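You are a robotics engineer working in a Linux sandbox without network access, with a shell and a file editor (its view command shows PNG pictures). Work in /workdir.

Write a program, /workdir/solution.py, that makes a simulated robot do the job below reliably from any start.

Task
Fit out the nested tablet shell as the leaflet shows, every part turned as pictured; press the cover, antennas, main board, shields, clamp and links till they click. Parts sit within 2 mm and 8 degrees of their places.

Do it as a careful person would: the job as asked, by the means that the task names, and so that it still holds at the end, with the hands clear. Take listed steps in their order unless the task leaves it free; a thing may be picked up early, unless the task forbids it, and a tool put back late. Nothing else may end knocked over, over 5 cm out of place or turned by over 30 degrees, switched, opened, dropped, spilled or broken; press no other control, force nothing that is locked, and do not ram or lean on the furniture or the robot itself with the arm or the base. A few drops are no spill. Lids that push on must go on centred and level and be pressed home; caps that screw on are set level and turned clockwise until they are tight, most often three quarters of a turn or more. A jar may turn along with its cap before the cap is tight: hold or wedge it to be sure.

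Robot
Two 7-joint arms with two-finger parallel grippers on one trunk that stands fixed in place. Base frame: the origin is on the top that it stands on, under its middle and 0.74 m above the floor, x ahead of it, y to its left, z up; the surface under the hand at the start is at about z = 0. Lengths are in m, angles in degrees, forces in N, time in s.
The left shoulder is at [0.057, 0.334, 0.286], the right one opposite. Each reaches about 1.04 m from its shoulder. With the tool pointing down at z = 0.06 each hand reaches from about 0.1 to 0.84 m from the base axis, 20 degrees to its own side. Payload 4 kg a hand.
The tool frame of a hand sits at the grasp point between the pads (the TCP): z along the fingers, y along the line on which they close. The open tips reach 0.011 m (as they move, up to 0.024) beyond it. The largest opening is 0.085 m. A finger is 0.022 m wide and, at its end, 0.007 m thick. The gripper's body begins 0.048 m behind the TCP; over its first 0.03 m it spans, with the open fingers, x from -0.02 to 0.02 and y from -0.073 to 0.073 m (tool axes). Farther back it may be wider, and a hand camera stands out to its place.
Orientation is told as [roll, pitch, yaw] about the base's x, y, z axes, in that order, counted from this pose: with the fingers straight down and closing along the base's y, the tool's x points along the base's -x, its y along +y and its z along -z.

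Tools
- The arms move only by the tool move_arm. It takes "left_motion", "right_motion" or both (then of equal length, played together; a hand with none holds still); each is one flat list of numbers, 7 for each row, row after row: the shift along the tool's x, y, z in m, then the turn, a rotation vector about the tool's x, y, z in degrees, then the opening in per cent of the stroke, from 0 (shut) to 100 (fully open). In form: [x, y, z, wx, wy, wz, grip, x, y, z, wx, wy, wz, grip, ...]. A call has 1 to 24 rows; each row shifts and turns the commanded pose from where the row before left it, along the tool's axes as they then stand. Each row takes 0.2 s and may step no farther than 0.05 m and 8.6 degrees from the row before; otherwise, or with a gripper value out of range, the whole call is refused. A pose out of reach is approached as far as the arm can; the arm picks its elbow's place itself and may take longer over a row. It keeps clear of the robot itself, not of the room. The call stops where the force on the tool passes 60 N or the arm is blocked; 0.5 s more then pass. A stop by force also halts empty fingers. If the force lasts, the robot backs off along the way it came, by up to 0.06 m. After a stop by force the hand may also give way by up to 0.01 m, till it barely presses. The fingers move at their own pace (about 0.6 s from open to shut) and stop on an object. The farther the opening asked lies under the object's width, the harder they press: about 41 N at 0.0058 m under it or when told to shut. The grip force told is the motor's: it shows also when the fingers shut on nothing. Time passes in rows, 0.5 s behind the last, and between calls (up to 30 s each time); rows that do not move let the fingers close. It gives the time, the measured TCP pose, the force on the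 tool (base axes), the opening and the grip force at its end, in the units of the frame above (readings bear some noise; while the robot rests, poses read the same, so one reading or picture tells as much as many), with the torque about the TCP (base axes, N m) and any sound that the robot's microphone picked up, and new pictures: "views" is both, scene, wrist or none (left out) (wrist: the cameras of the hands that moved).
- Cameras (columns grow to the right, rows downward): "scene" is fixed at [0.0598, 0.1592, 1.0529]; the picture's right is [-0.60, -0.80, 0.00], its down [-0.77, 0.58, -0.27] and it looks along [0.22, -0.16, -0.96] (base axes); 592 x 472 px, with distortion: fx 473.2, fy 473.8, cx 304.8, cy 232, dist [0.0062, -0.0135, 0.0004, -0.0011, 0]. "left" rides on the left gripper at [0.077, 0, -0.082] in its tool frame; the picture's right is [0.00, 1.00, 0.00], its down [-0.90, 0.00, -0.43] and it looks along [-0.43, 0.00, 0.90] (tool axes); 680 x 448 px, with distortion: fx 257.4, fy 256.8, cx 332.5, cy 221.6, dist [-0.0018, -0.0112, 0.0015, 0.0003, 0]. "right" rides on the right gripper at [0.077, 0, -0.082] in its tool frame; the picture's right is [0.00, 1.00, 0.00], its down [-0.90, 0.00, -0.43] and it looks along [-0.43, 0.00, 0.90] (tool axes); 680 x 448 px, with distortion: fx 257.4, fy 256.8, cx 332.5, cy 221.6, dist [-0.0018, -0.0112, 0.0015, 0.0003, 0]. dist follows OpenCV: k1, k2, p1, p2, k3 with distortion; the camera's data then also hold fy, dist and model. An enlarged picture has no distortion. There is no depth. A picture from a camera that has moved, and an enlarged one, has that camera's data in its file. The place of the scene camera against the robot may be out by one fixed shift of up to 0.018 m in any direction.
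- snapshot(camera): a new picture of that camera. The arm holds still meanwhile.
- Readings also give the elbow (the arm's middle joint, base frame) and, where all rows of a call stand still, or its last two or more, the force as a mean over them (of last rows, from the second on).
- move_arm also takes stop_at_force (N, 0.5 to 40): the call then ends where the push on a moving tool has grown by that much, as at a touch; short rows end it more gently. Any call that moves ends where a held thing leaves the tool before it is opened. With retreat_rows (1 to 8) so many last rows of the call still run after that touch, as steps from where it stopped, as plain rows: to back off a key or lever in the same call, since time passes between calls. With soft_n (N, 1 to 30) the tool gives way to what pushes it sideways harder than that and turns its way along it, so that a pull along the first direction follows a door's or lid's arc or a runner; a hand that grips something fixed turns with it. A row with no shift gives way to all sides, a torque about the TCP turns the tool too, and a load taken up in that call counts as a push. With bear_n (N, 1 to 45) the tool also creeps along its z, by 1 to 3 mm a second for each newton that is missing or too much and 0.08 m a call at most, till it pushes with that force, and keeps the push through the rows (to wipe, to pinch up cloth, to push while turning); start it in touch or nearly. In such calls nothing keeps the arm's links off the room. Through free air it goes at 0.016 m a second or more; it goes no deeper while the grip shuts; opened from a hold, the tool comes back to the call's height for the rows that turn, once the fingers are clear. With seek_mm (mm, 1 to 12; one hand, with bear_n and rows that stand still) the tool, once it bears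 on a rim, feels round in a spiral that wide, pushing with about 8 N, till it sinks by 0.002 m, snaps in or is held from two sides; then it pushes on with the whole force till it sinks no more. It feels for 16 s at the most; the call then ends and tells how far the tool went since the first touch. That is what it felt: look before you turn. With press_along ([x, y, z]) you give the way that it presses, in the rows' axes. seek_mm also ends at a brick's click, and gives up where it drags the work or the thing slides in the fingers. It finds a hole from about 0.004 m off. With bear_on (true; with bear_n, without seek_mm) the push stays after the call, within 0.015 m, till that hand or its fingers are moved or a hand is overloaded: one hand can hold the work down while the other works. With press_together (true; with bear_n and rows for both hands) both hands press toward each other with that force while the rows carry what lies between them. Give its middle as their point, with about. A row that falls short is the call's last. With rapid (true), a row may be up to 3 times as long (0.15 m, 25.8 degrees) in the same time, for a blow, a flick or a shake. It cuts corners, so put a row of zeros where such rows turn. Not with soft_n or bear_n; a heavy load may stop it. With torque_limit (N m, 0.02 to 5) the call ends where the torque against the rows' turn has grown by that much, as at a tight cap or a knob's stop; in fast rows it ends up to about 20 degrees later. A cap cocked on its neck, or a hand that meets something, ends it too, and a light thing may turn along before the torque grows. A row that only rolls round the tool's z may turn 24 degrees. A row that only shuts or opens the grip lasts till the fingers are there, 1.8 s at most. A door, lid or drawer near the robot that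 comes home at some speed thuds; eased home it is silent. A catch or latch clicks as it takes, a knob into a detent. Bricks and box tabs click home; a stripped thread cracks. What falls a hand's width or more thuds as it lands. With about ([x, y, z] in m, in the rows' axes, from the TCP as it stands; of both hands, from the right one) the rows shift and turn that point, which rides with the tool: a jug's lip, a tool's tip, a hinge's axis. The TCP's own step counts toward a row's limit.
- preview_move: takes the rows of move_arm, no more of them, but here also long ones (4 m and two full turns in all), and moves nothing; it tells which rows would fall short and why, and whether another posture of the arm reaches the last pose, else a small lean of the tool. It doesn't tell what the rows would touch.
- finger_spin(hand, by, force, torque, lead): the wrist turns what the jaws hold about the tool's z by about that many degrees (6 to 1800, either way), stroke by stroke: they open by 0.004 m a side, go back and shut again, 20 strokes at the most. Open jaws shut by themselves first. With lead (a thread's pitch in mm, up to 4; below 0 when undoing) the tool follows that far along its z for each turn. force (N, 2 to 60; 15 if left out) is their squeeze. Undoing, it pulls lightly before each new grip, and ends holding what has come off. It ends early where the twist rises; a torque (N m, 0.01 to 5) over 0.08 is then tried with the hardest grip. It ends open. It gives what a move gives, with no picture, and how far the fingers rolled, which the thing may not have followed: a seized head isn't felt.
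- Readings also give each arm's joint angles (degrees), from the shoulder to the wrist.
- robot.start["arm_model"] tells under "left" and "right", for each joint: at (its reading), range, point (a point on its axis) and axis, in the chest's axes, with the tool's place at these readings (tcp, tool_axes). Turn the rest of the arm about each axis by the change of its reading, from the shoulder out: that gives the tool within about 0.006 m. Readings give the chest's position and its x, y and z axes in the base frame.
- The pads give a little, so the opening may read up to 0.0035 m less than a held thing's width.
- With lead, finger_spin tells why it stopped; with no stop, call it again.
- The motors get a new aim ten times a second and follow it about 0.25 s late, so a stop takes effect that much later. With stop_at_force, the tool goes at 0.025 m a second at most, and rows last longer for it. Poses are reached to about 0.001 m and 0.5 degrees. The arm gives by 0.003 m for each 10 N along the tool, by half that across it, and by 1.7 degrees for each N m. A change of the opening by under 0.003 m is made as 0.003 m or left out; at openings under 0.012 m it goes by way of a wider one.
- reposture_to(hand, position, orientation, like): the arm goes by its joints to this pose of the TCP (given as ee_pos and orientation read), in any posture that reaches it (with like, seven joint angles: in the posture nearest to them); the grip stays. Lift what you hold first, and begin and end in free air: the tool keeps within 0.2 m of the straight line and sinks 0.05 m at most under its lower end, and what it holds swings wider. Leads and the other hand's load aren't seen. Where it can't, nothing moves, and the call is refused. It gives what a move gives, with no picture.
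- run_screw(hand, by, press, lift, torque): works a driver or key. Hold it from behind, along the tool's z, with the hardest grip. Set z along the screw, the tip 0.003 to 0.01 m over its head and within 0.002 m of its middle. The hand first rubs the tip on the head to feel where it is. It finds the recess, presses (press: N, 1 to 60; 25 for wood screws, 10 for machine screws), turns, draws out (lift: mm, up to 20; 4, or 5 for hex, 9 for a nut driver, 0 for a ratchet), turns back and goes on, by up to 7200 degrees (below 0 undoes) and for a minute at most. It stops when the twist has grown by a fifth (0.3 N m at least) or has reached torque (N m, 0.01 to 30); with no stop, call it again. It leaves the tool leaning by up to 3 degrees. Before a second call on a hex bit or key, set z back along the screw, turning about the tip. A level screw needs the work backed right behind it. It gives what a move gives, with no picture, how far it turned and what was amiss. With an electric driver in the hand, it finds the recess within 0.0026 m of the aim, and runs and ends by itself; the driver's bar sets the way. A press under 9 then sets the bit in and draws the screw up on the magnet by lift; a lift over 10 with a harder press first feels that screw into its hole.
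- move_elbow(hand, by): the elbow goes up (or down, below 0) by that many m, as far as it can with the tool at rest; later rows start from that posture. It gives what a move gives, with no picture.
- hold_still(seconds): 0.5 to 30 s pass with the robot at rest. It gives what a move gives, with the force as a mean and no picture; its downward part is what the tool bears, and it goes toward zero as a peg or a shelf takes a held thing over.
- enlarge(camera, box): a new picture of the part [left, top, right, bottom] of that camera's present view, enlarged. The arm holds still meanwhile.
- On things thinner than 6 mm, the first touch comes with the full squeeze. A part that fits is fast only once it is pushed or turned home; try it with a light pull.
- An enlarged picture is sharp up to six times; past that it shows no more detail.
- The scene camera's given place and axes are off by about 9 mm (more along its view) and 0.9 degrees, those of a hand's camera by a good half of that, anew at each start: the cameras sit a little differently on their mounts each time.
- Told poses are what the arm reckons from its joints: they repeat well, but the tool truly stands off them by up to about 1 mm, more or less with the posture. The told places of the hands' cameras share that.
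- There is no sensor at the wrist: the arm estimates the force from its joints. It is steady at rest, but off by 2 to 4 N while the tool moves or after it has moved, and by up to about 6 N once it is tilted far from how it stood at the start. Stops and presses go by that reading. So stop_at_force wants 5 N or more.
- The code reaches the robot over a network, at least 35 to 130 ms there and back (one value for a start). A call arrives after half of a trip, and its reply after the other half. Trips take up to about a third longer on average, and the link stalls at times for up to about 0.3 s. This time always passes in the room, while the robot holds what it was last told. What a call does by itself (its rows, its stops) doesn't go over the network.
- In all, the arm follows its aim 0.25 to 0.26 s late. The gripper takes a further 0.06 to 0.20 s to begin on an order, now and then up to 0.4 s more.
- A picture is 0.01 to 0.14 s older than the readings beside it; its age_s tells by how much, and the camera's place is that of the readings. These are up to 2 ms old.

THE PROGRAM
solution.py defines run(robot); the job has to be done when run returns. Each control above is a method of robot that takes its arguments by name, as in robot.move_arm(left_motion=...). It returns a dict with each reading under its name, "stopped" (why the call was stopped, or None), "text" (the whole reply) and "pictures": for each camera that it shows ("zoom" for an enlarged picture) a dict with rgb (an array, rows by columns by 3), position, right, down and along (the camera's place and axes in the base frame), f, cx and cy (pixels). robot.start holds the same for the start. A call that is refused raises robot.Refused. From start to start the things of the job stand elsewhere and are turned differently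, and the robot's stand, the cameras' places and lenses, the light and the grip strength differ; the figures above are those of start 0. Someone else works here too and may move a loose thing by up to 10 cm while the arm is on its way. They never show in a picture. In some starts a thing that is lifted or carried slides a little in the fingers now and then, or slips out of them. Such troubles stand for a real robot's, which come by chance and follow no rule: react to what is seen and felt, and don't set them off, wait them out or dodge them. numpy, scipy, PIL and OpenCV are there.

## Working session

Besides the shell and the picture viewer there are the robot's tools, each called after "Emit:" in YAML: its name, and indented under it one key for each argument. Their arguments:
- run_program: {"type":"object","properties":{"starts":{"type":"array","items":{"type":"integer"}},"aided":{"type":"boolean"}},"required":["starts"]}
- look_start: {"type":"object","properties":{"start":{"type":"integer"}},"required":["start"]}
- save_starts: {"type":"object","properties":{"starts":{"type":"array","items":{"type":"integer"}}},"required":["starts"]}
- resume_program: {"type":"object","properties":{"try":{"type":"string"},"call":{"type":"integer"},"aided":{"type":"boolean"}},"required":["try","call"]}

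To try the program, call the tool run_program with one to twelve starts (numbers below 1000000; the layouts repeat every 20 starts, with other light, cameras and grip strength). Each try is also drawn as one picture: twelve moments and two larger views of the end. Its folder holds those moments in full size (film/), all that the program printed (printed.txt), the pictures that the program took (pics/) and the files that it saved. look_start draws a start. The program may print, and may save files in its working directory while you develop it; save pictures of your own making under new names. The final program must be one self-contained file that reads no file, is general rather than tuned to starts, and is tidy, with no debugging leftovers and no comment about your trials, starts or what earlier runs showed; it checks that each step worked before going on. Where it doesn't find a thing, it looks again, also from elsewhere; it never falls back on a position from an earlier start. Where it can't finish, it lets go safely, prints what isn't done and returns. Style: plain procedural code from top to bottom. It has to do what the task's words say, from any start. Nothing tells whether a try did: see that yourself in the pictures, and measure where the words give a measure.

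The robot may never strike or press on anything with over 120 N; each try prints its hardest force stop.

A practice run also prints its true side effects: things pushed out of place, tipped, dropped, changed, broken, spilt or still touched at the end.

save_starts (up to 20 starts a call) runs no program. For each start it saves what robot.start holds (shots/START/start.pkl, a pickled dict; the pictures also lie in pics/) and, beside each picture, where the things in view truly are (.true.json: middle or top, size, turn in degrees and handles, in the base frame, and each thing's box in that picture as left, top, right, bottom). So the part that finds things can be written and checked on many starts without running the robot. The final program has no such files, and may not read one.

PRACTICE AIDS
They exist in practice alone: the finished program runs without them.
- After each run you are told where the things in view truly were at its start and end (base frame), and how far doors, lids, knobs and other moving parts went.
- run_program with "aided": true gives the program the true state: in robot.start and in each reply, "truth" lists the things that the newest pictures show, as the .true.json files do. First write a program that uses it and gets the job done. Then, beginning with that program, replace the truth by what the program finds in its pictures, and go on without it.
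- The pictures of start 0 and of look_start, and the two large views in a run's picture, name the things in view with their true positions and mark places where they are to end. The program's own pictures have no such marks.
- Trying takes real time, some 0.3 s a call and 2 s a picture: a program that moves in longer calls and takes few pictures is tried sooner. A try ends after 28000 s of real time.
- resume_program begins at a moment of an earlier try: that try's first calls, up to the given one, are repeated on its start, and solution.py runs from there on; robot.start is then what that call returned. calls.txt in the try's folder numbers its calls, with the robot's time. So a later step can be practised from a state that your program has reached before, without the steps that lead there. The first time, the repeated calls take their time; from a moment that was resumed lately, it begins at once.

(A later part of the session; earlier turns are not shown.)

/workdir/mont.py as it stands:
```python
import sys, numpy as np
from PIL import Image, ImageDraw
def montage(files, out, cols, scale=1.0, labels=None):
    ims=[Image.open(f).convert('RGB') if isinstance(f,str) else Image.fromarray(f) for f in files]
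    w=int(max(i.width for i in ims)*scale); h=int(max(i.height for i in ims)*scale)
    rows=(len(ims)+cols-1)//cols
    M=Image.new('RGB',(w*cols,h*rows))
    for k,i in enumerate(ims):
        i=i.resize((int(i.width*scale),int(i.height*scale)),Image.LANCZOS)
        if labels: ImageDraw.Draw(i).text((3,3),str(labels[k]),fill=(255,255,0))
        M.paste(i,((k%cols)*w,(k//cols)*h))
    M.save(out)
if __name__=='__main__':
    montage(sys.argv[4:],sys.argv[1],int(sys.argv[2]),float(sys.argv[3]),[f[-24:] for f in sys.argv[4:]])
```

```bash
cd /workdir; cat src/f_handle.py src/g_run.py
```

```text
# ---------------------------------------------------------------- taking, setting down and pressing

CARRY_LEVEL, RIBBON_CARRY_LEVEL = 34.0, 95.0
HARDEST_PRESS = 53.0


def holds(hand, grip):
    return hand.squeeze > 5 and grip.width - 3.6 < hand.gap < grip.width + 1.5


def carrying(hand, kind, frame, grip):
    """The pose that holds a part over this frame, just high enough to clear everything on the bench."""
    level = RIBBON_CARRY_LEVEL if kind.ribbon else CARRY_LEVEL
    return gripping(hand, at_level(frame, level + frame.origin[2] - lowest_level(frame, kind.size)), grip)


def poised(hand, frame, grip, distance):
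    return gripping(hand, nudged(frame, [0, 0, distance, 0, 0, 0]), grip)


def held_frame(hand, grip):
    return compose(hand.tool, relative(tool_frame(gripping(hand, ORIGIN, grip)), ORIGIN))


def take(hand, kind, frame, grip):
    """Grips a part and lifts it; gives the grip as it came out."""
    hand.opening = grip.width + PLAY
    travel(hand, poised(hand, frame, grip, 12))
    frame = confirm(hand, kind, frame)
    go(hand, poised(hand, frame, grip, 7), step=4, across=0.6, upward=0.8)
    move(hand, poised(hand, frame, grip, -0.2), step=2)
    miss = (hand.tool.origin - gripping(hand, frame, grip).position) @ frame.axes @ turn("z", grip.yaw)
    if miss[2] > 2.2:
        raise Trouble(f"the fingers do not get down beside the {kind.name}")
    grip = grip._replace(tips=grip.tips + turn("z", grip.yaw) @ (miss * [1, 0, 1]))
    set_opening(hand, grip.width - 5)
    if not holds(hand, grip):
        raise Trouble(f"the fingers did not close on the {kind.name}")
    go(hand, carrying(hand, kind, frame, grip), step=6)
    return grip


def check_hold(hand, kind, grip):
    """The grip as the camera sees it. The fingers keep a part centred and square, but it may slide along them;
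    one that seems to have come toward the camera may as well have sunk, which does no harm."""
    view = view_of(hand, kind, held_frame(hand, grip), 6)
    along = turn("z", grip.yaw)[:, 0]
    shifts = np.arange(-5, 5.1, 0.25)
    supports = [edge_support(view, kind, held_frame(hand, grip._replace(tips=grip.tips + along * shift))) for shift in shifts]
    best = np.argmax(supports - 0.1 * (np.abs(shifts) > 0.8))
    if not holds(hand, grip) or supports[best] < 0.25:
        raise Trouble(f"the {kind.name} has slipped in the fingers")
    return grip._replace(tips=grip.tips + along * (shifts[best] if shifts[best] < -1.6 else min(shifts[best] / 2, 0.5)))


def set_down(hand, kind, goal, grip):
    """Carries the held part to a frame of the shell, lowers it till it or the fingers touch, and lets go."""
    frame = compose(hand.shell, goal)
    go(hand, carrying(hand, kind, frame, grip), step=18)
    go(hand, gripping(hand, at_level(frame, FLOOR + 12), grip), step=6)
    grip = check_hold(hand, kind, grip)
    frame = at_level(levelled(compose(sight_shell(hand), goal)), frame.origin[2] + grip.drop)
    pose = gripping(hand, frame, grip)
    for height in (3.5, 5.5, 5.5):
        go(hand, raised(pose, height), step=3, across=0.3, upward=0.8)
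        move(hand, raised(pose, -1.5), step=1.2)
        miss = hand.tool.origin - pose.position
        if miss[2] < 0.7 or np.abs(miss[:2]).max() < 0.55:
            break
    move(hand, at_height(pose, hand.tool.origin[2]))
    set_opening(hand, grip.width + PLAY)
    go(hand, raised(pose, 22), step=6)


def let_go(hand):
    """Lowers whatever the fingers still hold onto what lies below, opens them and rises."""
    if hand.squeeze > 5 and hand.gap > 2:
        move(hand, at_height(hand.pose, tip_reach(hand, hand.gap)), step=3, stop_at_force=6)
        set_opening(hand, min(hand.gap + PLAY, STROKE))
    move(hand, at_height(hand.pose, max(hand.pose.position[2], CLEAR_HEIGHT)), step=8)


def bear_down(hand, touch, depths):
    """Pushes straight down, ever harder, till something clicks; gives how far over this pose the fingers stop."""
    at_rest, slack = hand.force, np.zeros(3)
    for depth in depths:
        stopped = move(hand, touch._replace(position=touch.position - UP * depth + slack), step=1.5)
        if hand.clicked or stopped or np.linalg.norm(hand.force) > HARDEST_PRESS:
            break
        slack += (hand.force - at_rest) * [0.2, 0.2, 0]
    proud = hand.tool.origin[2] - touch.position[2]
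    move(hand, raised(touch, 1), step=4)
    move(hand, raised(touch, 22), step=5)
    return proud


def touches(hands, point, yaw):
    """The hands and poses that put shut fingertips on a point of the shell's frame, along this yaw; easiest first.
    A leaning hand touches with the low edge of its tips, so it may as well stand crosswise."""
    options = []
    for hand, lean, turned in product(hands, (0, -12, -20, -28), (0, 90, 180, 270)):
        tip = [FINGER_WIDTH / 2 * -np.sign(lean), 0, tip_reach(hand, 0)]
        pose = Pose(outward(hand.shell, point), yaw_of(hand.shell) + yaw + turned, lean)
        pose = pose._replace(position=outward(tool_frame(pose), np.negative(tip)))
        if within_reach(hand, pose) and (turned % 180 == 0 or lean <= -20):
            swing = abs(unwound(hand, pose).yaw - hand.pose.yaw)
            options.append((hand.parked - lean / 6 + across_body(hand, pose) / 10 + swing / 400, hand, pose))
    return [option[1:] for option in sorted(options, key=lambda option: option[0])]


def hover(hands, point, yaw):
    """Brings shut fingertips just over a point of the shell's frame; gives the hand and the pose at which they touch it."""
    for hand, touch in touches(hands, point, yaw):
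        take_turn(hand, hands)
        if can_follow(hand, [touch]):
            hand.opening = 0.0
            travel(hand, raised(touch, 12))
            go(hand, raised(touch, 4), step=4, across=0.7, upward=0.5)
            return hand, touch
    raise Trouble("no hand gets there")


def press(hands, seat):
    """Presses on a part with shut fingers, till it clicks if it is to; tells whether it went home."""
    length, width, height = seat.kind.size
    spot = [seat.x + (seat.press or 0), np.clip(seat.y, -61, 61), seat.level + height]
    hand, touch = hover(hands, spot, 0 if length >= width else 90)
    if seat.press is None:
        return bear_down(hand, touch, [2.5]) < 1.0
    return bear_down(hand, touch, [4, 7, 10, 13, *range(16, 36, 2)]) < 0.4 or any(each.clicked for each in hands)


def drag(hands, kind, frame, goal, relief):
    """Slides a part from one frame of the shell to another with the shut fingertips: under a light push on its top
    or, on the table, which holds it faster than they do, from behind."""
    behind = on_table(kind, frame) and spot_behind(kind, frame, goal, relief)
    spot = behind or spot_on_top(kind, frame, relief)
    hand, touch = hover(hands, spot.origin, yaw_of(spot))
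    for depth in range(2, 10):
        move(hand, raised(touch, -depth), step=2)
        if hand.tool.origin[2] > hand.pose.position[2] + 1.4:
            break
    middle, angle = outward(hand.shell, frame.origin), turn_from(kind, frame, goal)
    shift = (outward(hand.shell, goal.origin) - middle) * [1, 1, 0]
    if behind:
        move(hand, at_height(hand.pose, hand.tool.origin[2] - 0.2))
        shift *= 1 + 3 / np.linalg.norm(shift)
    end = middle + turn("z", angle) @ (hand.pose.position - middle) + shift
    move(hand, hand.pose._replace(position=end, yaw=hand.pose.yaw + angle), step=2, stop_at_force=12)
    move(hand, raised(hand.pose, 24), step=5)


def stand_up(hands, shape, place):
    """Stands a part that lies upside down on its side; gives a level frame under it, with x the way its top faces."""
    hand, start = turner(hands, shape, place)
    if not hand:
        raise Trouble(f"no hand can turn the {shape.name} over")
    grip = take(hand, shape, start, turning_grip(shape))
    goal = stood_up(shape, start, grip)
    pose = gripping(hand, goal, grip)
    go(hand, raised(pose, 20), step=6)
    move(hand, pose, step=2)
    set_opening(hand, grip.width + PLAY)
    go(hand, raised(pose, 25), step=6)
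    middle = outward(goal, UP * shape.size[2] / 2)
    return relative(hand.shell, level_frame(*middle[:2], start.origin[2], yaw_of(start)))


def turn_over(hands, shape, place):
    """Stands a tumbled part on its side, unless it stands so, and tips it over with shut fingertips that rise as they push."""
    if shape.size[0] > shape.size[2]:
        place = stand_up(hands, shape, place)
    thickness, height = sorted(shape.size[::2])
    hand, touch = hover(hands, outward(place, [thickness / 2 + 5 + FINGER_WIDTH / 2, 0, height - 6.7]), yaw_of(place))
    move(hand, touch, step=2)
    move(hand, touch._replace(position=touch.position + compose(hand.shell, place).axes @ [-22, 0, 9.6]), step=2)
    move(hand, raised(hand.pose, 24), step=5)
    return place

# ---------------------------------------------------------------- the job

TRIES = 30


def misplacement(kind, frame, goal):
    """How far the worst corner of a part lies from where it belongs, seen from above."""
    error = level_frame(*inward(goal, frame.origin)[:2], 0, turn_from(kind, goal, frame))
    outline = corners(kind.size[0] / 2, kind.size[1] / 2)
    return np.abs(outward(error, outline) - outline).max()


def choose_carry(job, seat, place):
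    """The cheapest carry that an arm can follow, if any; its hand has the bench to itself afterwards."""
    for carry in plan(job, seat, place)[:12]:
        hand = carry.hand
        take_turn(hand, job.hands)
        start, goal = (gripping(hand, compose(hand.shell, end), carry.grip) for end in (carry.start, carry.goal))
        if can_follow(hand, [start, raised(start, 20), raised(goal, 20), goal]):
            return carry
    return None


def look_at(job, seat, place):
    """Examines a part, if it can with the hand that will take it; gives that hand, its posture and its frame in the shell."""
    kind = seat.kind
    lookers = [(hand, hand.pose.yaw) for hand in sorted(job.hands, key=lambda hand: hand.parked)]
    carry = misplacement(kind, place, frame_of(seat)) > 4 and choose_carry(job, seat, place)
    if carry:
        lookers.insert(0, (carry.hand, yaw_of(compose(carry.hand.shell, carry.start)) + carry.grip.yaw))
    for hand, yaw in lookers:
        try:
            take_turn(hand, job.hands)
            shape, frame = examine(hand, kind, compose(hand.shell, place), yaw, job.relief)
        except OutOfSight:
            continue
        place = relative(hand.shell, frame)
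        if any(twin.kind is kind and misplacement(kind, place, frame_of(twin)) < 2.5 and place.origin[2] < twin.level + 2.5
               for twin in job.fitted):
            raise Missing(f"that {kind.name} is the one that is fitted already")
        if on_stand(shape, place):
            note_stand(job, seat, place)
        return hand, *(side_up(job, shape, place) if kind is KEYS else (shape, place))
    raise Missing(f"no camera gets over the {kind.name}")


def side_up(job, shape, place):
    """The posture and frame of the keys, which look alike from above and below. They tumble about their long side,
    so they are upside down if they point the other way than they should after all the turns that the hands gave them."""
    along = yaw_of(place) + 90 * (shape is not KEYS)
    swing = 0 if job.heading is None else wrap(along - job.heading)
    if shape is KEYS and abs(swing) < 110:
        job.heading = along
        return shape, place
    job.heading = along + 180 * (abs(swing) > 90)
    return (postures(KEYS)[1], nudged(place, [0, 0, 0, 0, 0, 90])) if shape is KEYS else (shape, place)


def note_stand(job, seat, place):
    """Notes the stand that a part lies on; whatever else was taken to lie there lies elsewhere."""
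    former = job.stands.pop(seat, None)
    for other, stand in list(job.stands.items()):
        if other not in job.fitted and overlap(seat.kind, place, other.kind, stand):
            del job.stands[other]
            if other.kind is seat.kind and former:
                job.stands[other] = former
    job.stands[seat] = place
    job.relief = bench_relief(job, seat)


def carry_on(job, seat, looker, carry):
    """Carries a part that has just been examined; gives the frame at which it was let go."""
    hand, start = carry.hand, compose(carry.hand.shell, carry.start)
    job.failed.append(carry)
    if hand is not looker:
        guess = nudged(start, carry.kind.slant)
        shape, seen = examine(hand, seat.kind, guess, yaw_of(start) + carry.grip.yaw, job.relief)
        if shape is not seat.kind or misplacement(shape, seen, guess) > 6:
            raise Trouble(f"the two cameras disagree on the {shape.name}")
        start = compose(aligned(shape, seen, guess), relative(guess, start))
    grip = take(hand, carry.kind, start, carry.grip)
    job.failed.clear()
    try:
        set_down(hand, carry.kind, carry.goal, grip)
    finally:
        if job.heading is not None:
            job.heading += hand.pose.yaw - yaw_of(start) - grip.yaw
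    return carry.goal


def in_seat(hand, seat, place):
    """Whether a part that the hand has just looked at lies in its seat."""
    if misplacement(seat.kind, place, frame_of(seat)) > 4:
        return False
    return misplacement(seat.kind, relative(sight_shell(hand), compose(hand.shell, place)), frame_of(seat)) < 1.6


def bring_nearer(job, seat, hand, place):
    """Slides a part into a seat that is close by, or carries it, or else makes room for the fingers; gives its new frame."""
    kind, goal = seat.kind, frame_of(seat)
    if misplacement(kind, place, goal) < 9 and job.attempts["slide"] < 2:
        job.attempts["slide"] += 1
    elif carry := len(job.failed) < 3 and choose_carry(job, seat, place):
        goal = carry_on(job, seat, hand, carry)
        job.attempts.clear()
        return goal
    else:
        goal = roomier_place(job, seat, place)
        job.slides.append(goal)
        job.failed.clear()
    drag(job.hands, kind, place, goal, job.relief)
    return goal


def advance(job, seat, hand, shape, place):
    """Takes the next step with a part that the hand has just examined; gives where it lies then, or None once it is home."""
    if shape is not seat.kind:
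        shape = shape._replace(period=min(shape.period, 180))
        bay = turning_seat(job, shape)
        if misplacement(shape, place, frame_of(bay)) > 4:
            place = bring_nearer(job, bay, hand, place)
        if misplacement(shape, place, frame_of(bay)) > 4:
            return place
        return turn_over(job.hands, shape, aligned(shape, levelled(place), frame_of(bay)))
    if in_seat(hand, seat, place) and job.attempts["press"] <= job.attempts["slide"]:
        job.attempts["press"] += 1
        return None if press(job.hands, seat) else frame_of(seat)
    return bring_nearer(job, seat, hand, place)


def fit_one(job, seat, place):
    """Finds a part, from this place on, brings it into its seat and presses it home, trying anew after each mishap.
    Tells whether all went smoothly."""
    places = search(job, seat, place and place.origin)
    job.relief, job.failed, job.slides, job.attempts, job.heading = bench_relief(job, seat), [], [], Counter(), None
    for hand in job.hands:
        hand.clicked = False
    smooth = True
    for _ in range(TRIES):
        try:
            place = place or next(places, None)
            if place is None:
                break
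            place = advance(job, seat, *look_at(job, seat, place))
            if place is None:
                job.fitted.append(seat)
                return smooth
            places = search(job, seat, place.origin)
        except Missing as trouble:
            print(f"{trouble}; looking elsewhere")
            place, smooth, job.heading = None, False, None if smooth else job.heading
        except Trouble as trouble:
            print(f"{trouble}; trying again")
            hand = min(job.hands, key=lambda each: each.parked)
            place, places, smooth = None, search(job, seat, inward(hand.shell, hand.tool.origin)), False
            let_go(hand)
    raise Trouble(f"the {seat.kind.name} could not be fitted")


def lies_on(upper, lower):
    apart = np.abs([upper.x - lower.x, upper.y - lower.y])
    return upper.level > lower.level and np.all(2 * apart < np.add(upper.kind.size, lower.kind.size)[:2])


def recheck(job):
    """Makes sure that the earlier parts which merely lie in their brackets, with nothing on them, are still there."""
    for seat in job.fitted[:-1]:
        if seat.press is None and not any(lies_on(other, seat) for other in job.fitted):
            job.fitted.remove(seat)
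            fit_one(job, seat, frame_of(seat))


def run(robot):
    hands = [make_hand(robot, name) for name in ("left", "right")]
    job = SimpleNamespace(hands=hands, mats=[], stands={}, fitted=[],
                          relief=None, failed=[], slides=[], attempts=Counter(), heading=None)
    try:
        find_shell(hands)
        find_stands(job)
        for seat in SEATS:
            if not fit_one(job, seat, job.stands.get(seat)) or seat is SEATS[-1]:
                recheck(job)
        print("All parts are fitted.")
    except (Trouble, robot.Refused) as trouble:
        print(f"Stopped: {trouble}. Not done:", ", ".join(seat.kind.name for seat in SEATS if seat not in job.fitted))
    for hand in sorted(hands, key=lambda each: each.parked):
        try:
            let_go(hand)
            park(hand)
        except (Trouble, robot.Refused) as trouble:
            print(f"The {hand.name} hand stays where it is: {trouble}")
```

```bash
cd /workdir; cat sh.sh; cat mk.sh; ./sh.sh 053_start210 15 120 | cut -c1-260
```

```text
#!/bin/bash
# sh.sh RUN_START STEP [maxlines]: log of one step
awk -v n=$2 '/^=====/{on=($2==n)} on' runs/$1*/log.txt | grep -v "stops so far: 1'\]\|^STATE\|TRUTH" | sed 's/; the commanded pose is now the measured one//; s/  */ /g' | cut -c1-${4:-150} | head -${3:-30}
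#!/bin/bash
# mk.sh "python args for dev_run"
cat src/*.py devlib.py > solution.py
printf '\ndef run(robot):\n    dev_run(robot,%s)\n' "$1" >> solution.py
python3 -c "import ast;ast.parse(open('solution.py').read())"
===== 15 battery cell
 exam#49 r sup 0.89/1 [371.1 -31.5] z 13.0 yaw 24 tilt 0.0 moved 4.2
 carry right grip 0 0 [0. 0. 0.3] drop 0.0 d 305
 conf#50 sup 0.93 [-0.95 0.58]
 nudged 1 [-0.43 0.43 0.09] F [ 2.2 -1.4 0.5]
 push [ 0.17 -0.07 0.19] F [-0.4 -1.8 -0.1]
 open 39.0 gap 44.0 sq 24.7 F [-0.3 -1.7 0.2] t=1174.8
 ## 756 move_arm t=1178 ['stopped in row 7 (right hand): the held thing left the tool']
the right hand did not get through (stopped in row 7 (right hand): the held thing left the tool); trying again
 over#11 right at 265 -13 z 114
 exam#51 r sup 0.89/3 [295.3 -16.5] z 9.5 yaw 17 tilt 12.4 moved 1.9
 carry right grip 0 0 [1. 0. 0.56] drop 0.0 SLANT 12 d 364
 conf#52 sup 0.83 [0.63 0.39]
 nudged 2 [0.43 0.25 0.5 ] F [ 0.4 -1.2 2. ]
 push [2.84 0.62 4.8 ] F [ 2.8 -2.1 10.8]
the fingers do not get down beside the battery cell; trying again
 over#12 right at 296 -13 z 114
 exam#53 r sup 0.84/65 [296.3 -17.1] z 9.9 yaw 18 tilt 13.6 moved 1.5
 carry right grip 180 0 [0. 0. 0.6] drop 0.0 SLANT 14 d 365
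 conf#54 sup 0.85 [-0.33 -0.55]
 nudged 5 [0.5 0.34 0.61] F [ 0.8 -1.9 6.9]
 push [3.99 1.86 5.01] F [ 4.4 -2.8 13.4]
the fingers do not get down beside the battery cell; trying again
 over#13 right at 295 -14 z 114
 exam#55 l sup 0.91/3 [296.1 -14.2] z 10.0 yaw 18 tilt 13.4 moved 4.6
 carry left grip 180 0 [0. 0. 0.46] drop 0.0 SLANT 13 d 473
 conf#56 sup 0.92 [0.11 0.02]
 nudged 2 [ 0.57 -0.5 0.04] F [-0.7 0.4 1.1]
 push [ 0.16 -0.89 2.14] F [-0.7 -0.9 4.6]
 open 38.7 gap 40.4 sq 2.6 F [ 0.3 0.5 11. ] t=1314.7
the fingers did not close on the battery cell; trying again
 ## 829 move_arm t=1316 ['stopped in row 3 (left hand): the held thing left the tool']
 over#14 left at 297 -13 z 114
 exam#57 l sup 0.86/1 [290.2 -19. ] z 5.0 yaw 30 tilt 0.0 moved 0.2
 DRAG [-7. 24.] 0
 nudged 1 [-0.26 0.1 -0.2 ] F [-1.1 -1.4 0.4]
 hover left lean 0
 push [ 0.34 -0.6 2.4 ] F [-1.8 -2.4 4.5]
 push [-3.47 -2.02 2.5 ] F [-7. -1.8 2.9]
 exam#58 l sup 0.72/70 [287.5 -11.9] z 5.0 yaw 30 tilt 0.0 moved 17.0
 carry left grip 180 0 [0. 0. 0.3] drop 0.0 d 468
 conf#59 sup 0.71 [-0.12 -0.17]
 nudged 1 [-0.07 -0.01 0.69] F [-1.4 -0.2 -0.2]
 push [2.33 1.39 6.49] F [-1.6 3. 13.7]
the fingers do not get down beside the battery cell; trying again
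 over#15 left at 286 -10 z 114
 exam#60 r sup 0.68/63 [287.4 -15.2] z 5.0 yaw 30 tilt 0.0 moved 2.9
 carry right grip 180 0 [ 0.5 -0. 0.3] drop 0.0 d 372
 conf#61 sup 0.69 [-0.53 -0.64]
 nudged 2 [-0.34 0.17 0.59] F [-1. -0.3 3.7]
 push [4.56 2.87 5.29] F [ 4. -1.2 12.8]
the fingers do not get down beside the battery cell; trying again
 over#16 right at 285 -11 z 114
 elbow reposture_to right [-28.3, 20.9, -49.5, 55.1, 16.9, 110.2, -13.3] -> [-0.7, 15.4, -0.4, 56.3, 0.4, 108.4, 0.3] t=1464 
 exam#62 r sup 0.62/67 NONE [286.7 -15.8] z 5.4 yaw 30 tilt 0.9 moved 0.4
the battery cell is not there; looking elsewhere
 exam#63 r sup 0.17/61 NONE [213.9 -50.8] z 6.0 yaw -153 tilt 1.4 moved 0.7
the battery cell is not there; looking elsewhere
 over#17 right at 215 -81 z 133
 over#18 right at 355 -81 z 133
 over#19 right at 355 59 z 133
 over#20 right at 215 59 z 133
 exam#64 r sup 0.86/19 [253.5 -79.8] z 13.0 yaw 27 tilt 0.0 moved 1.0
 carry right grip 0 0 [0. 0. 0.3] drop 0.0 d 362
 conf#65 sup 0.91 [-0.01 0.86]
 nudged 1 [-0.29 -0.53 0.09] F [ 0.2 -1.9 1.6]
 push [0.01 0.17 0.39] F [ 0.5 -0.6 1.1]
 open 39.0 gap 44.0 sq 25.5 F [ 0.5 -0.6 1.2] t=1567.6
 hold 66 0.25 sup0 0.60 sup 0.61 gap 44.0
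 shell 5 [-0. 0.82 0.18] 0.02
 nudged 4 [-0.1 0.03 -0.2 ] F [ 0.5 -1. 0.2]
 push [-0.6 0.13 1.7 ] F [ 1.3 -1.1 5.6]
 open 50.0 gap 50.0 sq 0.0 F [ 1.8 -1.1 1.2] t=1583.4
 exam#67 r sup 0.95/1 [19.7 30.8] z 13.5 yaw 0 tilt 0.0 moved 0.7
 shell 7 [ 1.02 -0.09 0.14] 0.15
 INSEAT [-0.52 0.04 -0.25] 0.3 tilt 0.1
 nudged 2 [-0.38 -0.44 0.4 ] F [ 0.3 -1.3 1.5]
 hover right lean 0
 push [0.72 0.56 3.2 ] F [ 0.1 -4.2 7.2]
 HOME
```

```bash
cd /workdir; cat devlib.py; ls runs/053_start210 | head -80
```

```text
import pickle,time,os,traceback,builtins
cv2.setNumThreads(1)
LOG=open('log.txt','w',buffering=1); JL=open('joints.txt','w',buffering=1)
def print(*a): builtins.print(*a,file=LOG)
np.set_printoptions(precision=2,suppress=True,linewidth=200)
KN={'kitted charging board':CHARGING_BOARD,'vibration motor':MOTOR,'headphone jack':JACK,'volume key block':KEYS,'rear camera':REAR_CAMERA,'front camera':FRONT_CAMERA,'battery cell':CELL,'speaker box':SPEAKER,'port cover':COVER,'ribbon clamp':CLAMP,'main board':MAIN_BOARD,'large shield':LARGE_SHIELD,'small shield':SMALL_SHIELD,'antenna':ANTENNA,'battery link':LINK}
def plain(o):
    if isinstance(o,Frame): return ('#F',tuple(o))
    if isinstance(o,Pose): return ('#P',tuple(o))
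    if isinstance(o,SimpleNamespace): return ('#N',{k:plain(v) for k,v in vars(o).items() if k!='robot'})
    return o
def unplain(o):
    if isinstance(o,tuple) and len(o)==2 and isinstance(o[0],str) and o[0][0]=='#':
        return Frame(*o[1]) if o[0]=='#F' else Pose(*o[1]) if o[0]=='#P' else SimpleNamespace(**{k:unplain(v) for k,v in o[1].items()})
    return o
CALLS=[0]; ROBOT=[None]; T0=time.time()
def save_job(job,name):
    pickle.dump(dict(calls=CALLS[0],hands=[plain(h) for h in job.hands],fitted=[SEATS.index(s) for s in job.fitted],
        mats=[tuple(m) for m in job.mats],stands={SEATS.index(s):tuple(f) for s,f in job.stands.items()}),open(name,'wb')); print('STATE',name,'after call',CALLS[0],'real %.0fs cpu %.0fs'%(time.time()-T0,time.process_time()))
def load_job(robot,name):
    d=pickle.load(open(name,'rb')); hands=[unplain(h) for h in d['hands']]; CALLS[0]=d['calls']
    for h in hands: h.robot=robot
    return SimpleNamespace(hands=hands,fitted=[SEATS[n] for n in d['fitted']],failed=[],mats=[Frame(*m) for m in d.get('mats',[])],stands={SEATS[n]:Frame(*f) for n,f in d.get('stands',{}).items()})
class Spy:
    def __init__(s,robot): s.r=robot; s.start=robot.start; s.Refused=robot.Refused; s.last=None; s.truth=None; ROBOT[0]=s; s.joints={}
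    def __getattr__(s,n):
        f=getattr(s.r,n)
        def g(**k):
            CALLS[0]+=1
            try: r=f(**k)
            except s.Refused as e: print('   ## REFUSED',CALLS[0],n,e); raise
            if n in('reposture_to','move_elbow'): print('   elbow',n,k['hand'],s.joints.get(k['hand']),'->',r[k['hand']+'_joint angles'],'t=%.0f'%r['time'],r['stopped'] or '')
            s.last=r
            s.joints.update({h:r[h+'_joint angles'] for h in ('left','right') if h+'_joint angles' in r})
            for h in ('left','right'):
                if n=='move_arm' and h+'_motion' in k: builtins.print(CALLS[0],h,*r[h+'_ee_pos'],*r[h+'_orientation'],*r[h+'_joint angles'],*r[h+'_elbow'],file=JL)
            if r.get('truth'): s.truth=r['truth']
            extra=[l for l in r['text'].split('\n') if ('out of reach' in l or not l.startswith(('left','right','time','chest','stops so far'))) and l.strip()] if n in('move_arm','hold_still') else []
            if n=='preview_move' and 'fall short' in r['text']: extra=[r['text'][r['text'].find('(row'):][:70]]
            if extra or r.get('stopped'): print('   ##',CALLS[0],n,'t=%.0f'%r.get('time',0),extra)
            return r
        return g
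def overlay(v,kind,F,col=(255,0,255)):
    im=v.image.copy()
    p,n,d=edges_of(kind); eye=inward(F,v.camera.origin)
    p=p-np.outer(d*(np.sum((eye-p)*n,-1)>0),UP)
    for q in project(v,outward(F,p)): cv2.circle(im,(int(round(q[0]*8)),int(round(q[1]*8))),8,col,-1,cv2.LINE_AA,3)
    return im
NF=[0]; KEEP=[]
def record(tag,kind,views,F,**more):
    n=NF[0]; NF[0]+=1
    truth=[t for t in ROBOT[0].truth or [] if t['name'] in KN and KN[t['name']].name==kind.name]
    pickle.dump(dict(tag=tag,kind=kind.name,views=[plain(v) for v in views],F=tuple(F),truth=truth,**more),open('rec%03d.pkl'%n,'wb'))
    ims=[overlay(v,kind,F) for v in views]; ims=[cv2.resize(i,(i.shape[1]*400//i.shape[0],400)) for i in ims]
    cv2.imwrite('rec%03d.jpg'%n,np.hstack(ims)[...,::-1])
    return n,truth
_cv=close_view
def close_view(hand,points):
    KEEP.append(_cv(hand,points)); del KEEP[:-2]; return KEEP[-1]
_fib=fit_in_both; TRIED=[]
def fit_in_both(*a,**k):
    r=_fib(*a,**k)
    if not k: TRIED.append(r)
    return r
_rg=recognise
def recognise(views,kind,guess,shell,relief):
    del TRIED[:]; r=None
    try: r=_rg(views,kind,guess,shell,relief); return r
    finally:
        shape,F=r or (kind,max(TRIED,key=lambda t:t[0])[1]); s=max(TRIED,key=lambda t:t[0]-0.2*np.linalg.norm(t[1].origin-F.origin))[0]
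        n,truth=record('exam',shape,views,F,guess=tuple(guess),shell=tuple(shell)); P=relative(shell,F)
        mid=outward(F,UP*shape.size[2]/2); t=min(truth,key=lambda t:np.linalg.norm(np.array(t['centre'])*1000-mid),default=None)
        print('   exam#%d %s sup %.2f/%d'%(n,min(JOB[0].hands,key=lambda h:h.parked).name[0],s,len(TRIED)),'NONE' if not r else '' if shape is kind else 'DOWN' if shape.size[0]>shape.size[2] else 'SIDE',P.origin[:2].round(1),'z %.1f yaw %.0f tilt %.1f'%(F.origin[2],yaw_of(P),tilt_of(F)),'moved %.1f'%np.linalg.norm((F.origin-guess.origin)[:2]),
              *(['| true',(np.array(t['centre'])*1000-mid).round(1),'tilt',t['tilt'],'yaw',t['yaw']] if t else []))
_to=turn_over
def turn_over(hands,shape,place):
    print('  TURN'); r=_to(hands,shape,place); return r
_su=stand_up
def stand_up(hands,shape,place):
    r=_su(hands,shape,place); h=min(hands,key=lambda h:h.parked); v=view_of(h,shape,compose(h.shell,r),14)
    n,truth=record('stood',shape,[v],compose(h.shell,r)); print('   stood#%d'%n,[(inward(compose(h.shell,r),np.array(t['centre'])*1000).round(1),t['tilt']) for t in truth]); return r
_co=confirm
def confirm(hand,kind,frame):
    try: r=_co(hand,kind,frame); return r
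    finally:
        F,s=fit_part(KEEP[-1],kind,frame,2.5,2.0); n,_=record('conf',kind,KEEP[-1:],F); print('   conf#%d sup %.2f'%(n,s),relative(frame,F).origin[:2])
_go=go
def go(hand,goal,step=35.0,**k):
    c=CALLS[0]; _go(hand,goal,step,**k)
    if k: print('   nudged %d'%(CALLS[0]-c),hand.tool.origin-goal.position,'F',hand.force)
_mv=move
def move(hand,goal,step=35.0,**o):
    r=_mv(hand,goal,step,**o)
    if step<=2: print('   push',hand.tool.origin-goal.position,'F',hand.force)
    return r
_so=set_opening
def set_opening(hand,o):
    _so(hand,o); print('   open %.1f gap %.1f sq %.1f'%(o,hand.gap,hand.squeeze),'F',hand.force,'t=%.1f'%ROBOT[0].last['time'])
_fb=find_bosses
def find_bosses(view,shell,search):
    r=_fb(view,shell,search)
    if search<10: BOS[:]=list(r[0])
    return r
BOS=[]
_ss=sight_shell
def sight_shell(hand):
    S=_ss(hand); here=inward(hand.shell,hand.tool.origin)*[1,1,0]
    print('   shell',len(BOS),inward(hand.shell,outward(S,here))-here,'%.2f'%yaw_of(relative(hand.shell,S))); LASTSHELL[:]=[S]; return S
LASTSHELL=[]
_take=take
def take(hand,kind,frame,g):
    print('  carry',hand.name,'grip',g.yaw,g.lean,g.tips,'drop %.1f'%g.drop,*(['SLANT %.0f'%np.linalg.norm(kind.slant[3:])] if any(kind.slant) else []),'d %.0f'%np.linalg.norm(wrist_from_shoulder(hand,gripping(hand,frame,g))))
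    return _take(hand,kind,frame,g)
DROPS={}; STEP=[0]
_sd=set_down
def set_down(hand,kind,goal,grip):
    if not any(np.allclose(goal.origin,frame_of(s).origin) and s.kind.name==kind.name for s in SEATS): print('  REST',goal.origin,'%.0f'%yaw_of(goal))
    if DROPS.get(STEP[0]):
        yaw0=hand.pose.yaw; share=DROPS[STEP[0]].pop(0); end=unwound(hand,carrying(hand,kind,compose(hand.shell,goal),grip))
        frames=path(hand,hand.pose,end,18,7.5); k=int(share*len(frames)); tail=frames[max(k-8,0):k+3]
        if k>8: send(hand,frames[:k-8])
        rows=rows_along(hand.aim,tail,hand.opening); hand.opening=grip.width+3
        for n in range(min(k,8),len(tail)): rows[7*n+6]=100*hand.opening/STROKE
        take_reading(hand,hand.robot.move_arm(**{hand.name+'_motion':rows},views='none'))
        hand.aim,hand.pose=hand.tool,unwound(hand,pose_of(hand.tool)); hand.squeeze=0
        print('   turned by %.0f'%(hand.pose.yaw-yaw0)); raise Trouble('DEV DROP at %.2f'%share)
    return _sd(hand,kind,goal,grip)
_ch=check_hold
def check_hold(hand,kind,grip):
    F=held_frame(hand,grip)
    try: r=_ch(hand,kind,grip)
    finally: n,_=record('hold',kind,KEEP[-1:],held_frame(hand,grip),grip=tuple(grip))
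    v=KEEP[-1]; al=turn('z',grip.yaw)[:,0]; s,d=max((edge_support(v,kind,held_frame(hand,grip._replace(tips=grip.tips+al*x))),x) for x in np.arange(-5,5.1,0.25))
    print('  SLID' if abs(d)>1.3 or s<0.45 else '   hold',n,d,'sup0 %.2f sup %.2f'%(edge_support(v,kind,held_frame(hand,grip)),s),'gap %.1f'%hand.gap); return r
_is=in_seat
def in_seat(hand,seat,place):
    del LASTSHELL[:]; r=_is(hand,seat,place); frame=compose(hand.shell,place)
    if LASTSHELL: e=relative(frame_of(seat),relative(LASTSHELL[0],frame)); print('  INSEAT' if r else '  OFFSEAT',e.origin,'%.1f'%yaw_of(e),'tilt %.1f'%tilt_of(e))
    return r
_pr=press
def press(hands,seat):
    r=_pr(hands,seat); print('  HOME' if r else '  NOT HOME'); return r
def show_truth(robot,kind,shell):
    for t in robot.truth or []:
        if KN.get(t['name']) is kind: print('   TRUTH',t['name'],inward(shell,np.array(t['centre'])*1000)[:2],t['yaw'],'tilt',t['tilt'],t['foot_top_z'])
_fo=fit_one; UPTO=[19]
ONLY=set(); FLIP=set(); RE=[False]; NORE=[False]
def fit_one(job,seat,place):
    n=SEATS.index(seat); JOB[:]=[job]
    if RE[0]: print('  RECHECK',n)
    else:
        save_job(job,'j%02d.pkl'%n); STEP[0]=n
        if n>=UPTO[0]: raise Trouble('dev stop')
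        if ONLY and n not in ONLY: return True
        print('=====',n,seat.kind.name)
    try:
        if n in FLIP and not RE[0]:
            job.relief,job.failed,job.slides,job.attempts,job.heading=bench_relief(job,seat),[],[],Counter(),None
            hand,_,place=look_at(job,seat,place); shape=postures(seat.kind)[1]; ts=turning_seat(job,shape)
            held=DROPS.pop(n,None); shape=shape._replace(period=min(shape.period,180))
            if seat.kind.size[0]!=shape.size[0]: place=nudged(place,[0,0,0,0,0,90])
            carry=choose_carry(job,ts,place); carry=carry._replace(start=carry.start)
            start=compose(carry.hand.shell,carry.start); set_down(carry.hand,shape,carry.goal,take(carry.hand,shape,start,carry.grip))
            place=turn_over(job.hands,shape,carry.goal); print('  PREFLIPPED')
        return _fo(job,seat,place) or NORE[0]
    except Trouble as e:
        if not GO_ON: raise
        print('  GAVE UP',e); job.fitted.append(seat); return True
    finally: show_truth(ROBOT[0],seat.kind,job.hands[0].shell)
_re=recheck
def recheck(job):
    RE[0]=True
    try: _re(job)
    finally: RE[0]=False
_dr=drag
def drag(hands,kind,frame,goal,relief):
    print('  DRAG',(goal.origin-frame.origin)[:2].round(0),'%.0f'%wrap(yaw_of(goal)-yaw_of(frame),kind.period or 1)); _dr(hands,kind,frame,goal,relief)
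_ho=hover
def hover(hands,point,yaw):
    h,t=_ho(hands,point,yaw); print('   hover',h.name,'lean',t.lean); return h,t
_sup=side_up
def side_up(job,shape,place):
    h=job.heading; r=_sup(job,shape,place)
    if h is not None and (shape is not KEYS or abs(wrap(yaw_of(place)-h))>10): print('  KEYS expect %.0f see %.0f'%(wrap(h),yaw_of(place)),'FLIPPED' if r[0] is not shape else '')
    return r
JOB=[]; GO_ON=False
_run=run
def dev_run(robot,state=None,upto=19,drop=0.0,tries=8,go_on=False,skip=(),norecheck=False,flip=(),lost=None,often=(),only=(),twice=()):
    global TRIES,GO_ON
    robot=Spy(robot); UPTO[0]=upto; TRIES=tries; GO_ON=go_on; NORE[0]=norecheck; FLIP.update(flip); ONLY.update(only)
    rng=np.random.default_rng(int(abs(sum(robot.start['left_ee_pos']))*1e4)+upto)
    for n in range(19):
        if rng.random()<(0.9 if n in often else drop) and n not in skip: DROPS[n]=list(rng.uniform(0.05,0.98,1+twice.count(n))**1.3)
    try:
        if state:
            job=load_job(robot,'/workdir/runs/'+state)
            if not job.stands: find_stands(job)
            if lost:
                for h in job.hands:
                    take_reading(h,robot.start); h.aim=h.tool; h.pose=unwound(h,pose_of(h.tool)); h.parked=h.tool.origin[2]>440
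                let_go(min(job.hands,key=lambda h:h.parked)); fit_one(job,SEATS[len(job.fitted)],level_frame(*lost))
            for seat in SEATS[len(job.fitted):]:
                try:
                    if not fit_one(job,seat,job.stands.get(seat)) or seat is SEATS[-1]: recheck(job)
                except Trouble as e: print('Stopped',e); break
        else: _run(robot)
        if JOB and len(JOB[0].fitted)==19:
            for h,v,_,_ in overlook(JOB[0].hands,0,0,125,0)[:1]: cv2.imwrite('end.jpg',close_view(h,outward(h.shell,corners(125,80))).image[...,::-1])
        print('END real %.0fs'%(time.time()-T0))
    except Exception: print('CRASH',traceback.format_exc())
_ov=overlook; NO=[0]
def overlook(hands,x,y,half,yaw):
    r=_ov(hands,x,y,half,yaw)
    if r:
        pickle.dump(dict(pics=[(plain(h),plain(v),m,hf) for h,v,m,hf in r],truth=ROBOT[0].truth,step=STEP[0]),open('over%02d.pkl'%NO[0],'wb'))
        print('   over#%d'%NO[0],r[0][0].name,'at %.0f %.0f'%(x,y),'z %.0f'%r[0][0].pose.position[2]); NO[0]+=1
    return r
_ac=adjust_camera
def adjust_camera(hand,sightings):
    m=_ac(hand,sightings); print('   calib',hand.name,len(sightings),len(sightings[-1][1]),'yaw %.0f z %.0f miss %.3f'%(hand.pose.yaw,hand.pose.position[2],m),hand.shell.origin[:2],'%.2f'%yaw_of(hand.shell)); return m
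_cf=can_follow
def can_follow(hand,poses):
    r=_cf(hand,poses)
    if not r and all(within_reach(hand,p) for p in poses):
        f=lambda p:'(%s yaw %.0f lean %.0f d %.0f az %.0f)'%(p.position.round(),unwound(hand,p).yaw,p.lean,np.linalg.norm(wrist_from_shoulder(hand,p)),bearing(hand,p))
        print('   CANNOT',hand.name,'J',ROBOT[0].joints.get(hand.name),'->',f(poses[0]),'..',f(poses[-1]))
    return r
calls.txt
film
film.png
j00.pkl
j01.pkl
j02.pkl
j03.pkl
j04.pkl
j05.pkl
j06.pkl
j07.pkl
j08.pkl
j09.pkl
j10.pkl
j11.pkl
j12.pkl
j13.pkl
j14.pkl
j15.pkl
j16.pkl
j17.pkl
j18.pkl
joints.txt
log.txt
over00.pkl
over01.pkl
over02.pkl
over03.pkl
over04.pkl
over05.pkl
over06.pkl
over07.pkl
over08.pkl
over09.pkl
over10.pkl
over100.pkl
over101.pkl
over102.pkl
over103.pkl
over104.pkl
over105.pkl
over106.pkl
over107.pkl
over108.pkl
over109.pkl
over11.pkl
over12.pkl
over13.pkl
over14.pkl
over15.pkl
over16.pkl
over17.pkl
over18.pkl
over19.pkl
over20.pkl
over21.pkl
over22.pkl
over23.pkl
over24.pkl
over25.pkl
over26.pkl
over27.pkl
over28.pkl
over29.pkl
over30.pkl
over31.pkl
over32.pkl
over33.pkl
over34.pkl
over35.pkl
over36.pkl
over37.pkl
over38.pkl
over39.pkl
over40.pkl
over41.pkl
over42.pkl
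over43.pkl
over44.pkl
over45.pkl
```

```bash
cd /workdir; python3 mont.py v/m210.jpg 2 0.6 runs/053_start210/rec049.jpg runs/053_start210/rec051.jpg runs/053_start210/rec053.jpg runs/053_start210/rec055.jpg runs/053_start210/rec057.jpg runs/053_start210/rec058.jpg runs/053_start210/rec060.jpg runs/053_start210/rec062.jpg; ./sh.sh 053_start210 16 150 | cut -c1-200
```

```text
===== 16 battery cell
 exam#68 r sup -0.37/61 NONE [376.8 -47.5] z 21.8 yaw 160 tilt 42.8 moved 17.0
the battery cell is not there; looking elsewhere
 over#21 right at 371 -32 z 114
 over#22 right at 301 -102 z 133
 over#23 left at 441 -102 z 133
 over#24 left at 441 38 z 133
 over#25 left at 301 38 z 133
 exam#69 l sup 0.75/63 [287.5 -11.9] z 5.0 yaw 30 tilt 0.0 moved 4.2
 carry left grip 180 0 [0. 0. 0.3] drop 0.0 d 468
 conf#70 sup 0.76 [-0.09 -0.01]
 nudged 4 [ 0.26 -0.12 0.39] F [-1.8 -0.3 3.5]
 push [3.06 1.68 6.29] F [ 0.2 4.3 13.9]
the fingers do not get down beside the battery cell; trying again
 ## 1037 move_arm t=1709 ["stopped in row 3 (left hand): the force on the tool changed by as much as was asked; the commanded pose now lies on the row
 open 57.2 gap 57.2 sq 0.1 F [-3.6 0.2 2.6] t=1709.9
 over#26 left at 286 -9 z 114
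 elbow reposture_to left [6.9, 16.7, 44.4, 58.4, -12.3, 109.2, 32.2] -> [-20.2, 14.9, 1.0, 57.0, -0.2, 108.3, 21.0] t=1733 
 exam#71 r sup 0.70/78 [287.6 -15.2] z 5.0 yaw 30 tilt 0.0 moved 4.3
 carry right grip 0 0 [0. 0. 0.3] drop 0.0 d 372
 conf#72 sup 0.74 [-0.84 0.48]
 nudged 1 [-0.33 -0.3 0.69] F [-0.3 -1.4 3.3]
 push [3.37 1.7 5.89] F [ 2. -0.5 11.7]
the fingers do not get down beside the battery cell; trying again
 over#27 right at 285 -12 z 114
 exam#73 r sup 0.66/65 NONE [286.6 -15.6] z 5.7 yaw 30 tilt 5.0 moved 1.5
the battery cell is not there; looking elsewhere
 exam#74 r sup 0.26/61 NONE [219.8 -55.6] z 2.6 yaw -150 tilt 10.4 moved 2.5
the battery cell is not there; looking elsewhere
 over#28 right at 215 -82 z 133
 over#29 right at 355 -82 z 133
 over#30 right at 355 58 z 133
 over#31 right at 215 58 z 133
 exam#75 r sup 0.66/61 NONE [286.7 -15.8] z 4.8 yaw 30 tilt 0.6 moved 1.5
the battery cell is not there; looking elsewhere
 over#32 left at -400 -110 z 190
 over#33 left at -400 80 z 190
 over#34 left at -200 -110 z 230
 over#35 left at -200 80 z 190
 over#36 right at 0 -110 z 190
 over#37 right at 0 80 z 190
 over#38 right at 200 -110 z 190
 over#39 right at 200 80 z 190
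 over#40 left at 400 -110 z 190
 over#41 left at 400 80 z 190
 exam#76 l sup 0.74/71 [287.3 -11.9] z 5.0 yaw 30 tilt 0.0 moved 3.0
 carry left grip 180 0 [0. 0. 0.3] drop 0.0 d 468
 conf#77 sup 0.75 [ 0.14 -0.21]
 nudged 1 [ 0.35 -0.42 0.79] F [-2.9 0.4 2.4]
 push [2.65 0.88 6.19] F [-2.6 4.5 14.1]
the fingers do not get down beside the battery cell; trying again
 over#42 left at 286 -9 z 114
 exam#78 l sup 0.72/67 [287.4 -12. ] z 5.0 yaw 30 tilt 0.0 moved 1.1
 DRAG [-4. 16.] 0
 nudged 2 [-0.23 0.1 0.1 ] F [-1.9 -0.7 0.5]
 hover left lean 0
 push [ 0.17 -0.3 2.3 ] F [-2.2 0.4 5.3]
 push [-2.14 -1.66 2.2 ] F [-7.7 -2.7 4.2]
 exam#79 l sup 0.74/62 [286.6 -6.8] z 5.0 yaw 30 tilt 0.0 moved 11.8
 carry left grip 180 0 [0. 0. 0.3] drop 0.0 d 470
 conf#80 sup 0.79 [-0.01 -0. ]
 nudged 2 [ 0.49 -0.4 0.79] F [-0.1 -1.6 3.2]
 push [2.99 1.3 6.09] F [ 0.4 2.9 14.7]
the fingers do not get down beside the battery cell; trying again
 over#43 left at 285 -4 z 114
 exam#81 r sup 0.70/63 [286. -10.6] z 5.0 yaw 30 tilt 0.0 moved 2.4
 carry right grip 0 0 [0. 0. 0.3] drop 0.0 d 376
 conf#82 sup 0.76 [0.2 0.46]
 nudged 1 [-0.11 -0.52 0.49] F [ 0.2 -0.9 3.3]
 push [3.39 1.88 5.89] F [ 2.9 -1.5 12.5]
the fingers do not get down beside the battery cell; trying again
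 over#44 right at 284 -7 z 114
 exam#83 r sup 0.65/64 NONE [286. -10.4] z 4.6 yaw 30 tilt 1.7 moved 2.2
the battery cell is not there; looking elsewhere
 exam#84 r sup 0.24/61 NONE [220.6 -55.1] z -3.8 yaw -152 tilt 21.5 moved 4.6
the battery cell is not there; looking elsewhere
 over#45 right at 214 -77 z 133
 over#46 right at 354 -77 z 133
 over#47 right at 354 63 z 133
 over#48 right at 214 63 z 133
 exam#85 r sup 0.69/63 [285.9 -10.5] z 5.0 yaw 30 tilt 0.0 moved 0.7
 carry right grip 0 0 [0. 0. 0.3] drop 0.0 d 376
 conf#86 sup 0.80 [0.17 0.34]
 nudged 1 [ 0.29 -0.44 0.59] F [ 1.2 -0.8 4.4]
 push [3.89 1.86 5.99] F [ 3.8 -0.6 14.6]
the fingers do not get down beside the battery cell; trying again
 over#49 right at 284 -6 z 114
 exam#87 r sup 0.63/65 NONE [286. -10.8] z 5.6 yaw 30 tilt 1.2 moved 2.6
the battery cell is not there; looking elsewhere
 exam#88 r sup 0.23/61 NONE [220.6 -54.4] z -4.6 yaw -149 tilt 1.5 moved 4.0
the battery cell is not there; looking elsewhere
 over#50 right at 214 -76 z 133
 elbow reposture_to right [-15.9, 16.9, -25.1, 55.7, 7.7, 108.7, -5.9] -> [-2.0, 15.4, -2.4, 56.2, 0.9, 108.4, -0.1] t=2398 
 over#51 right at 354 -76 z 133
 over#52 right at 354 64 z 133
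 over#53 right at 214 64 z 133
 exam#89 l sup 0.76/61 [286.6 -6.9] z 5.0 yaw 30 tilt 0.0 moved 3.0
 DRAG [-8. 5.] 0
 nudged 2 [-0.44 0.15 -0.2 ] F [-1.3 -0.6 0.6]
 hover left lean 0
 push [-0.14 -0.25 2.5 ] F [-2. -0.8 5.1]
 push [-0.32 -1.61 2.4 ] F [-3.7 -4.1 3.5]
 exam#90 l sup 0.71/61 [286.6 -6.5] z 5.0 yaw 30 tilt 0.0 moved 9.3
 carry left grip 180 0 [0. 0. 0.3] drop 0.0 d 470
 conf#91 sup 0.78 [-0.42 -0.43]
 nudged 1 [ 0.24 -0.22 0.79] F [-2.2 0.2 1.4]
 push [2.64 1.18 6.59] F [-1.5 4.3 13.5]
the fingers do not get down beside the battery cell; trying again
 over#54 left at 285 -4 z 114
 elbow reposture_to left [6.7, 16.2, 43.4, 58.8, -11.7, 108.9, 31.3] -> [-18.5, 14.5, 3.8, 57.4, -1.0, 108.0, 21.9] t=2531 
 exam#92 r sup 0.68/62 [285.8 -10.8] z 5.0 yaw 30 tilt 0.0 moved 5.4
 carry right grip 0 0 [0. 0. 0.3] drop 0.0 d 376
 conf#93 sup 0.78 [0.34 0.62]
 nudged 1 [ 0.42 -0.25 0.59] F [ 1.1 -1.5 1.9]
 push [4.12 2.75 5.89] F [ 3.4 -0.9 11.8]
the fingers do not get down beside the battery cell; trying again
 over#55 right at 283 -6 z 114
 exam#94 r sup 0.68/62 [286.6 -10.3] z 5.0 yaw 30 tilt 0.0 moved 2.5
 carry right grip 0 0 [0. 0. 0.3] drop 0.0 d 376
 conf#95 sup 0.78 [-0.55 0.45]
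 nudged 2 [0.59 0.22 0.59] F [ 2.2 -0.5 2.6]
 push [3.89 1.92 5.99] F [ 3.7 -1.5 14. ]
the fingers do not get down beside the battery cell; trying again
 over#56 right at 284 -6 z 114
 exam#96 r sup 0.68/63 [285.9 -10.8] z 5.0 yaw 30 tilt 0.0 moved 1.4
 DRAG [2. 9.] 0
 nudged 1 [-0.03 0.12 0.5 ] F [ 2.1 -2.1 4.1]
 hover right lean 0
 push [ 0.37 -0.28 2.2 ] F [ 1.8 -2.2 9. ]
 push [-1.75 1.31 2.3 ] F [-1.7 -2.5 6.1]
 exam#97 r sup 0.69/63 [286.7 -10.2] z 5.0 yaw 31 tilt 0.0 moved 8.8
 carry right grip 0 0 [0. 0. 0.3] drop 0.0 d 376
 conf#98 sup 0.79 [0.22 0.5 ]
 nudged 1 [-0.28 -0.11 0.69] F [ 1.1 -1.5 2.8]
 push [3.92 2.49 5.89] F [ 2.3 -1.3 13. ]
the fingers do not get down beside the battery cell; trying again
 over#57 right at 284 -6 z 114
 exam#99 l sup 0.73/62 [287.1 -6.5] z 5.0 yaw 31 tilt 0.0 moved 2.1
 carry left grip 180 0 [0. 0. 0.3] drop 0.0 d 470
 conf#100 sup 0.78 [-0.23 -0.01]
 nudged 1 [0.11 0.05 0.79] F [-2.9 -2.2 2.4]
 push [2.21 1.15 6.59] F [-2.9 2.4 14.3]
the fingers do not get down beside the battery cell; trying again
 over#58 left at 286 -4 z 114
 exam#101 l sup 0.72/64 [287.1 -6.7] z 5.0 yaw 31 tilt 0.0 moved 1.8
 carry left grip 180 0 [0. 0. 0.3] drop 0.0 d 470
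 conf#102 sup 0.76 [0.23 0.03]
 nudged 1 [-0.31 0.18 0.59] F [-1.2 -0.5 0.9]
 push [2.39 1.48 6.39] F [-2.2 4.6 14.2]
the fingers do not get down beside the battery cell; trying again
```

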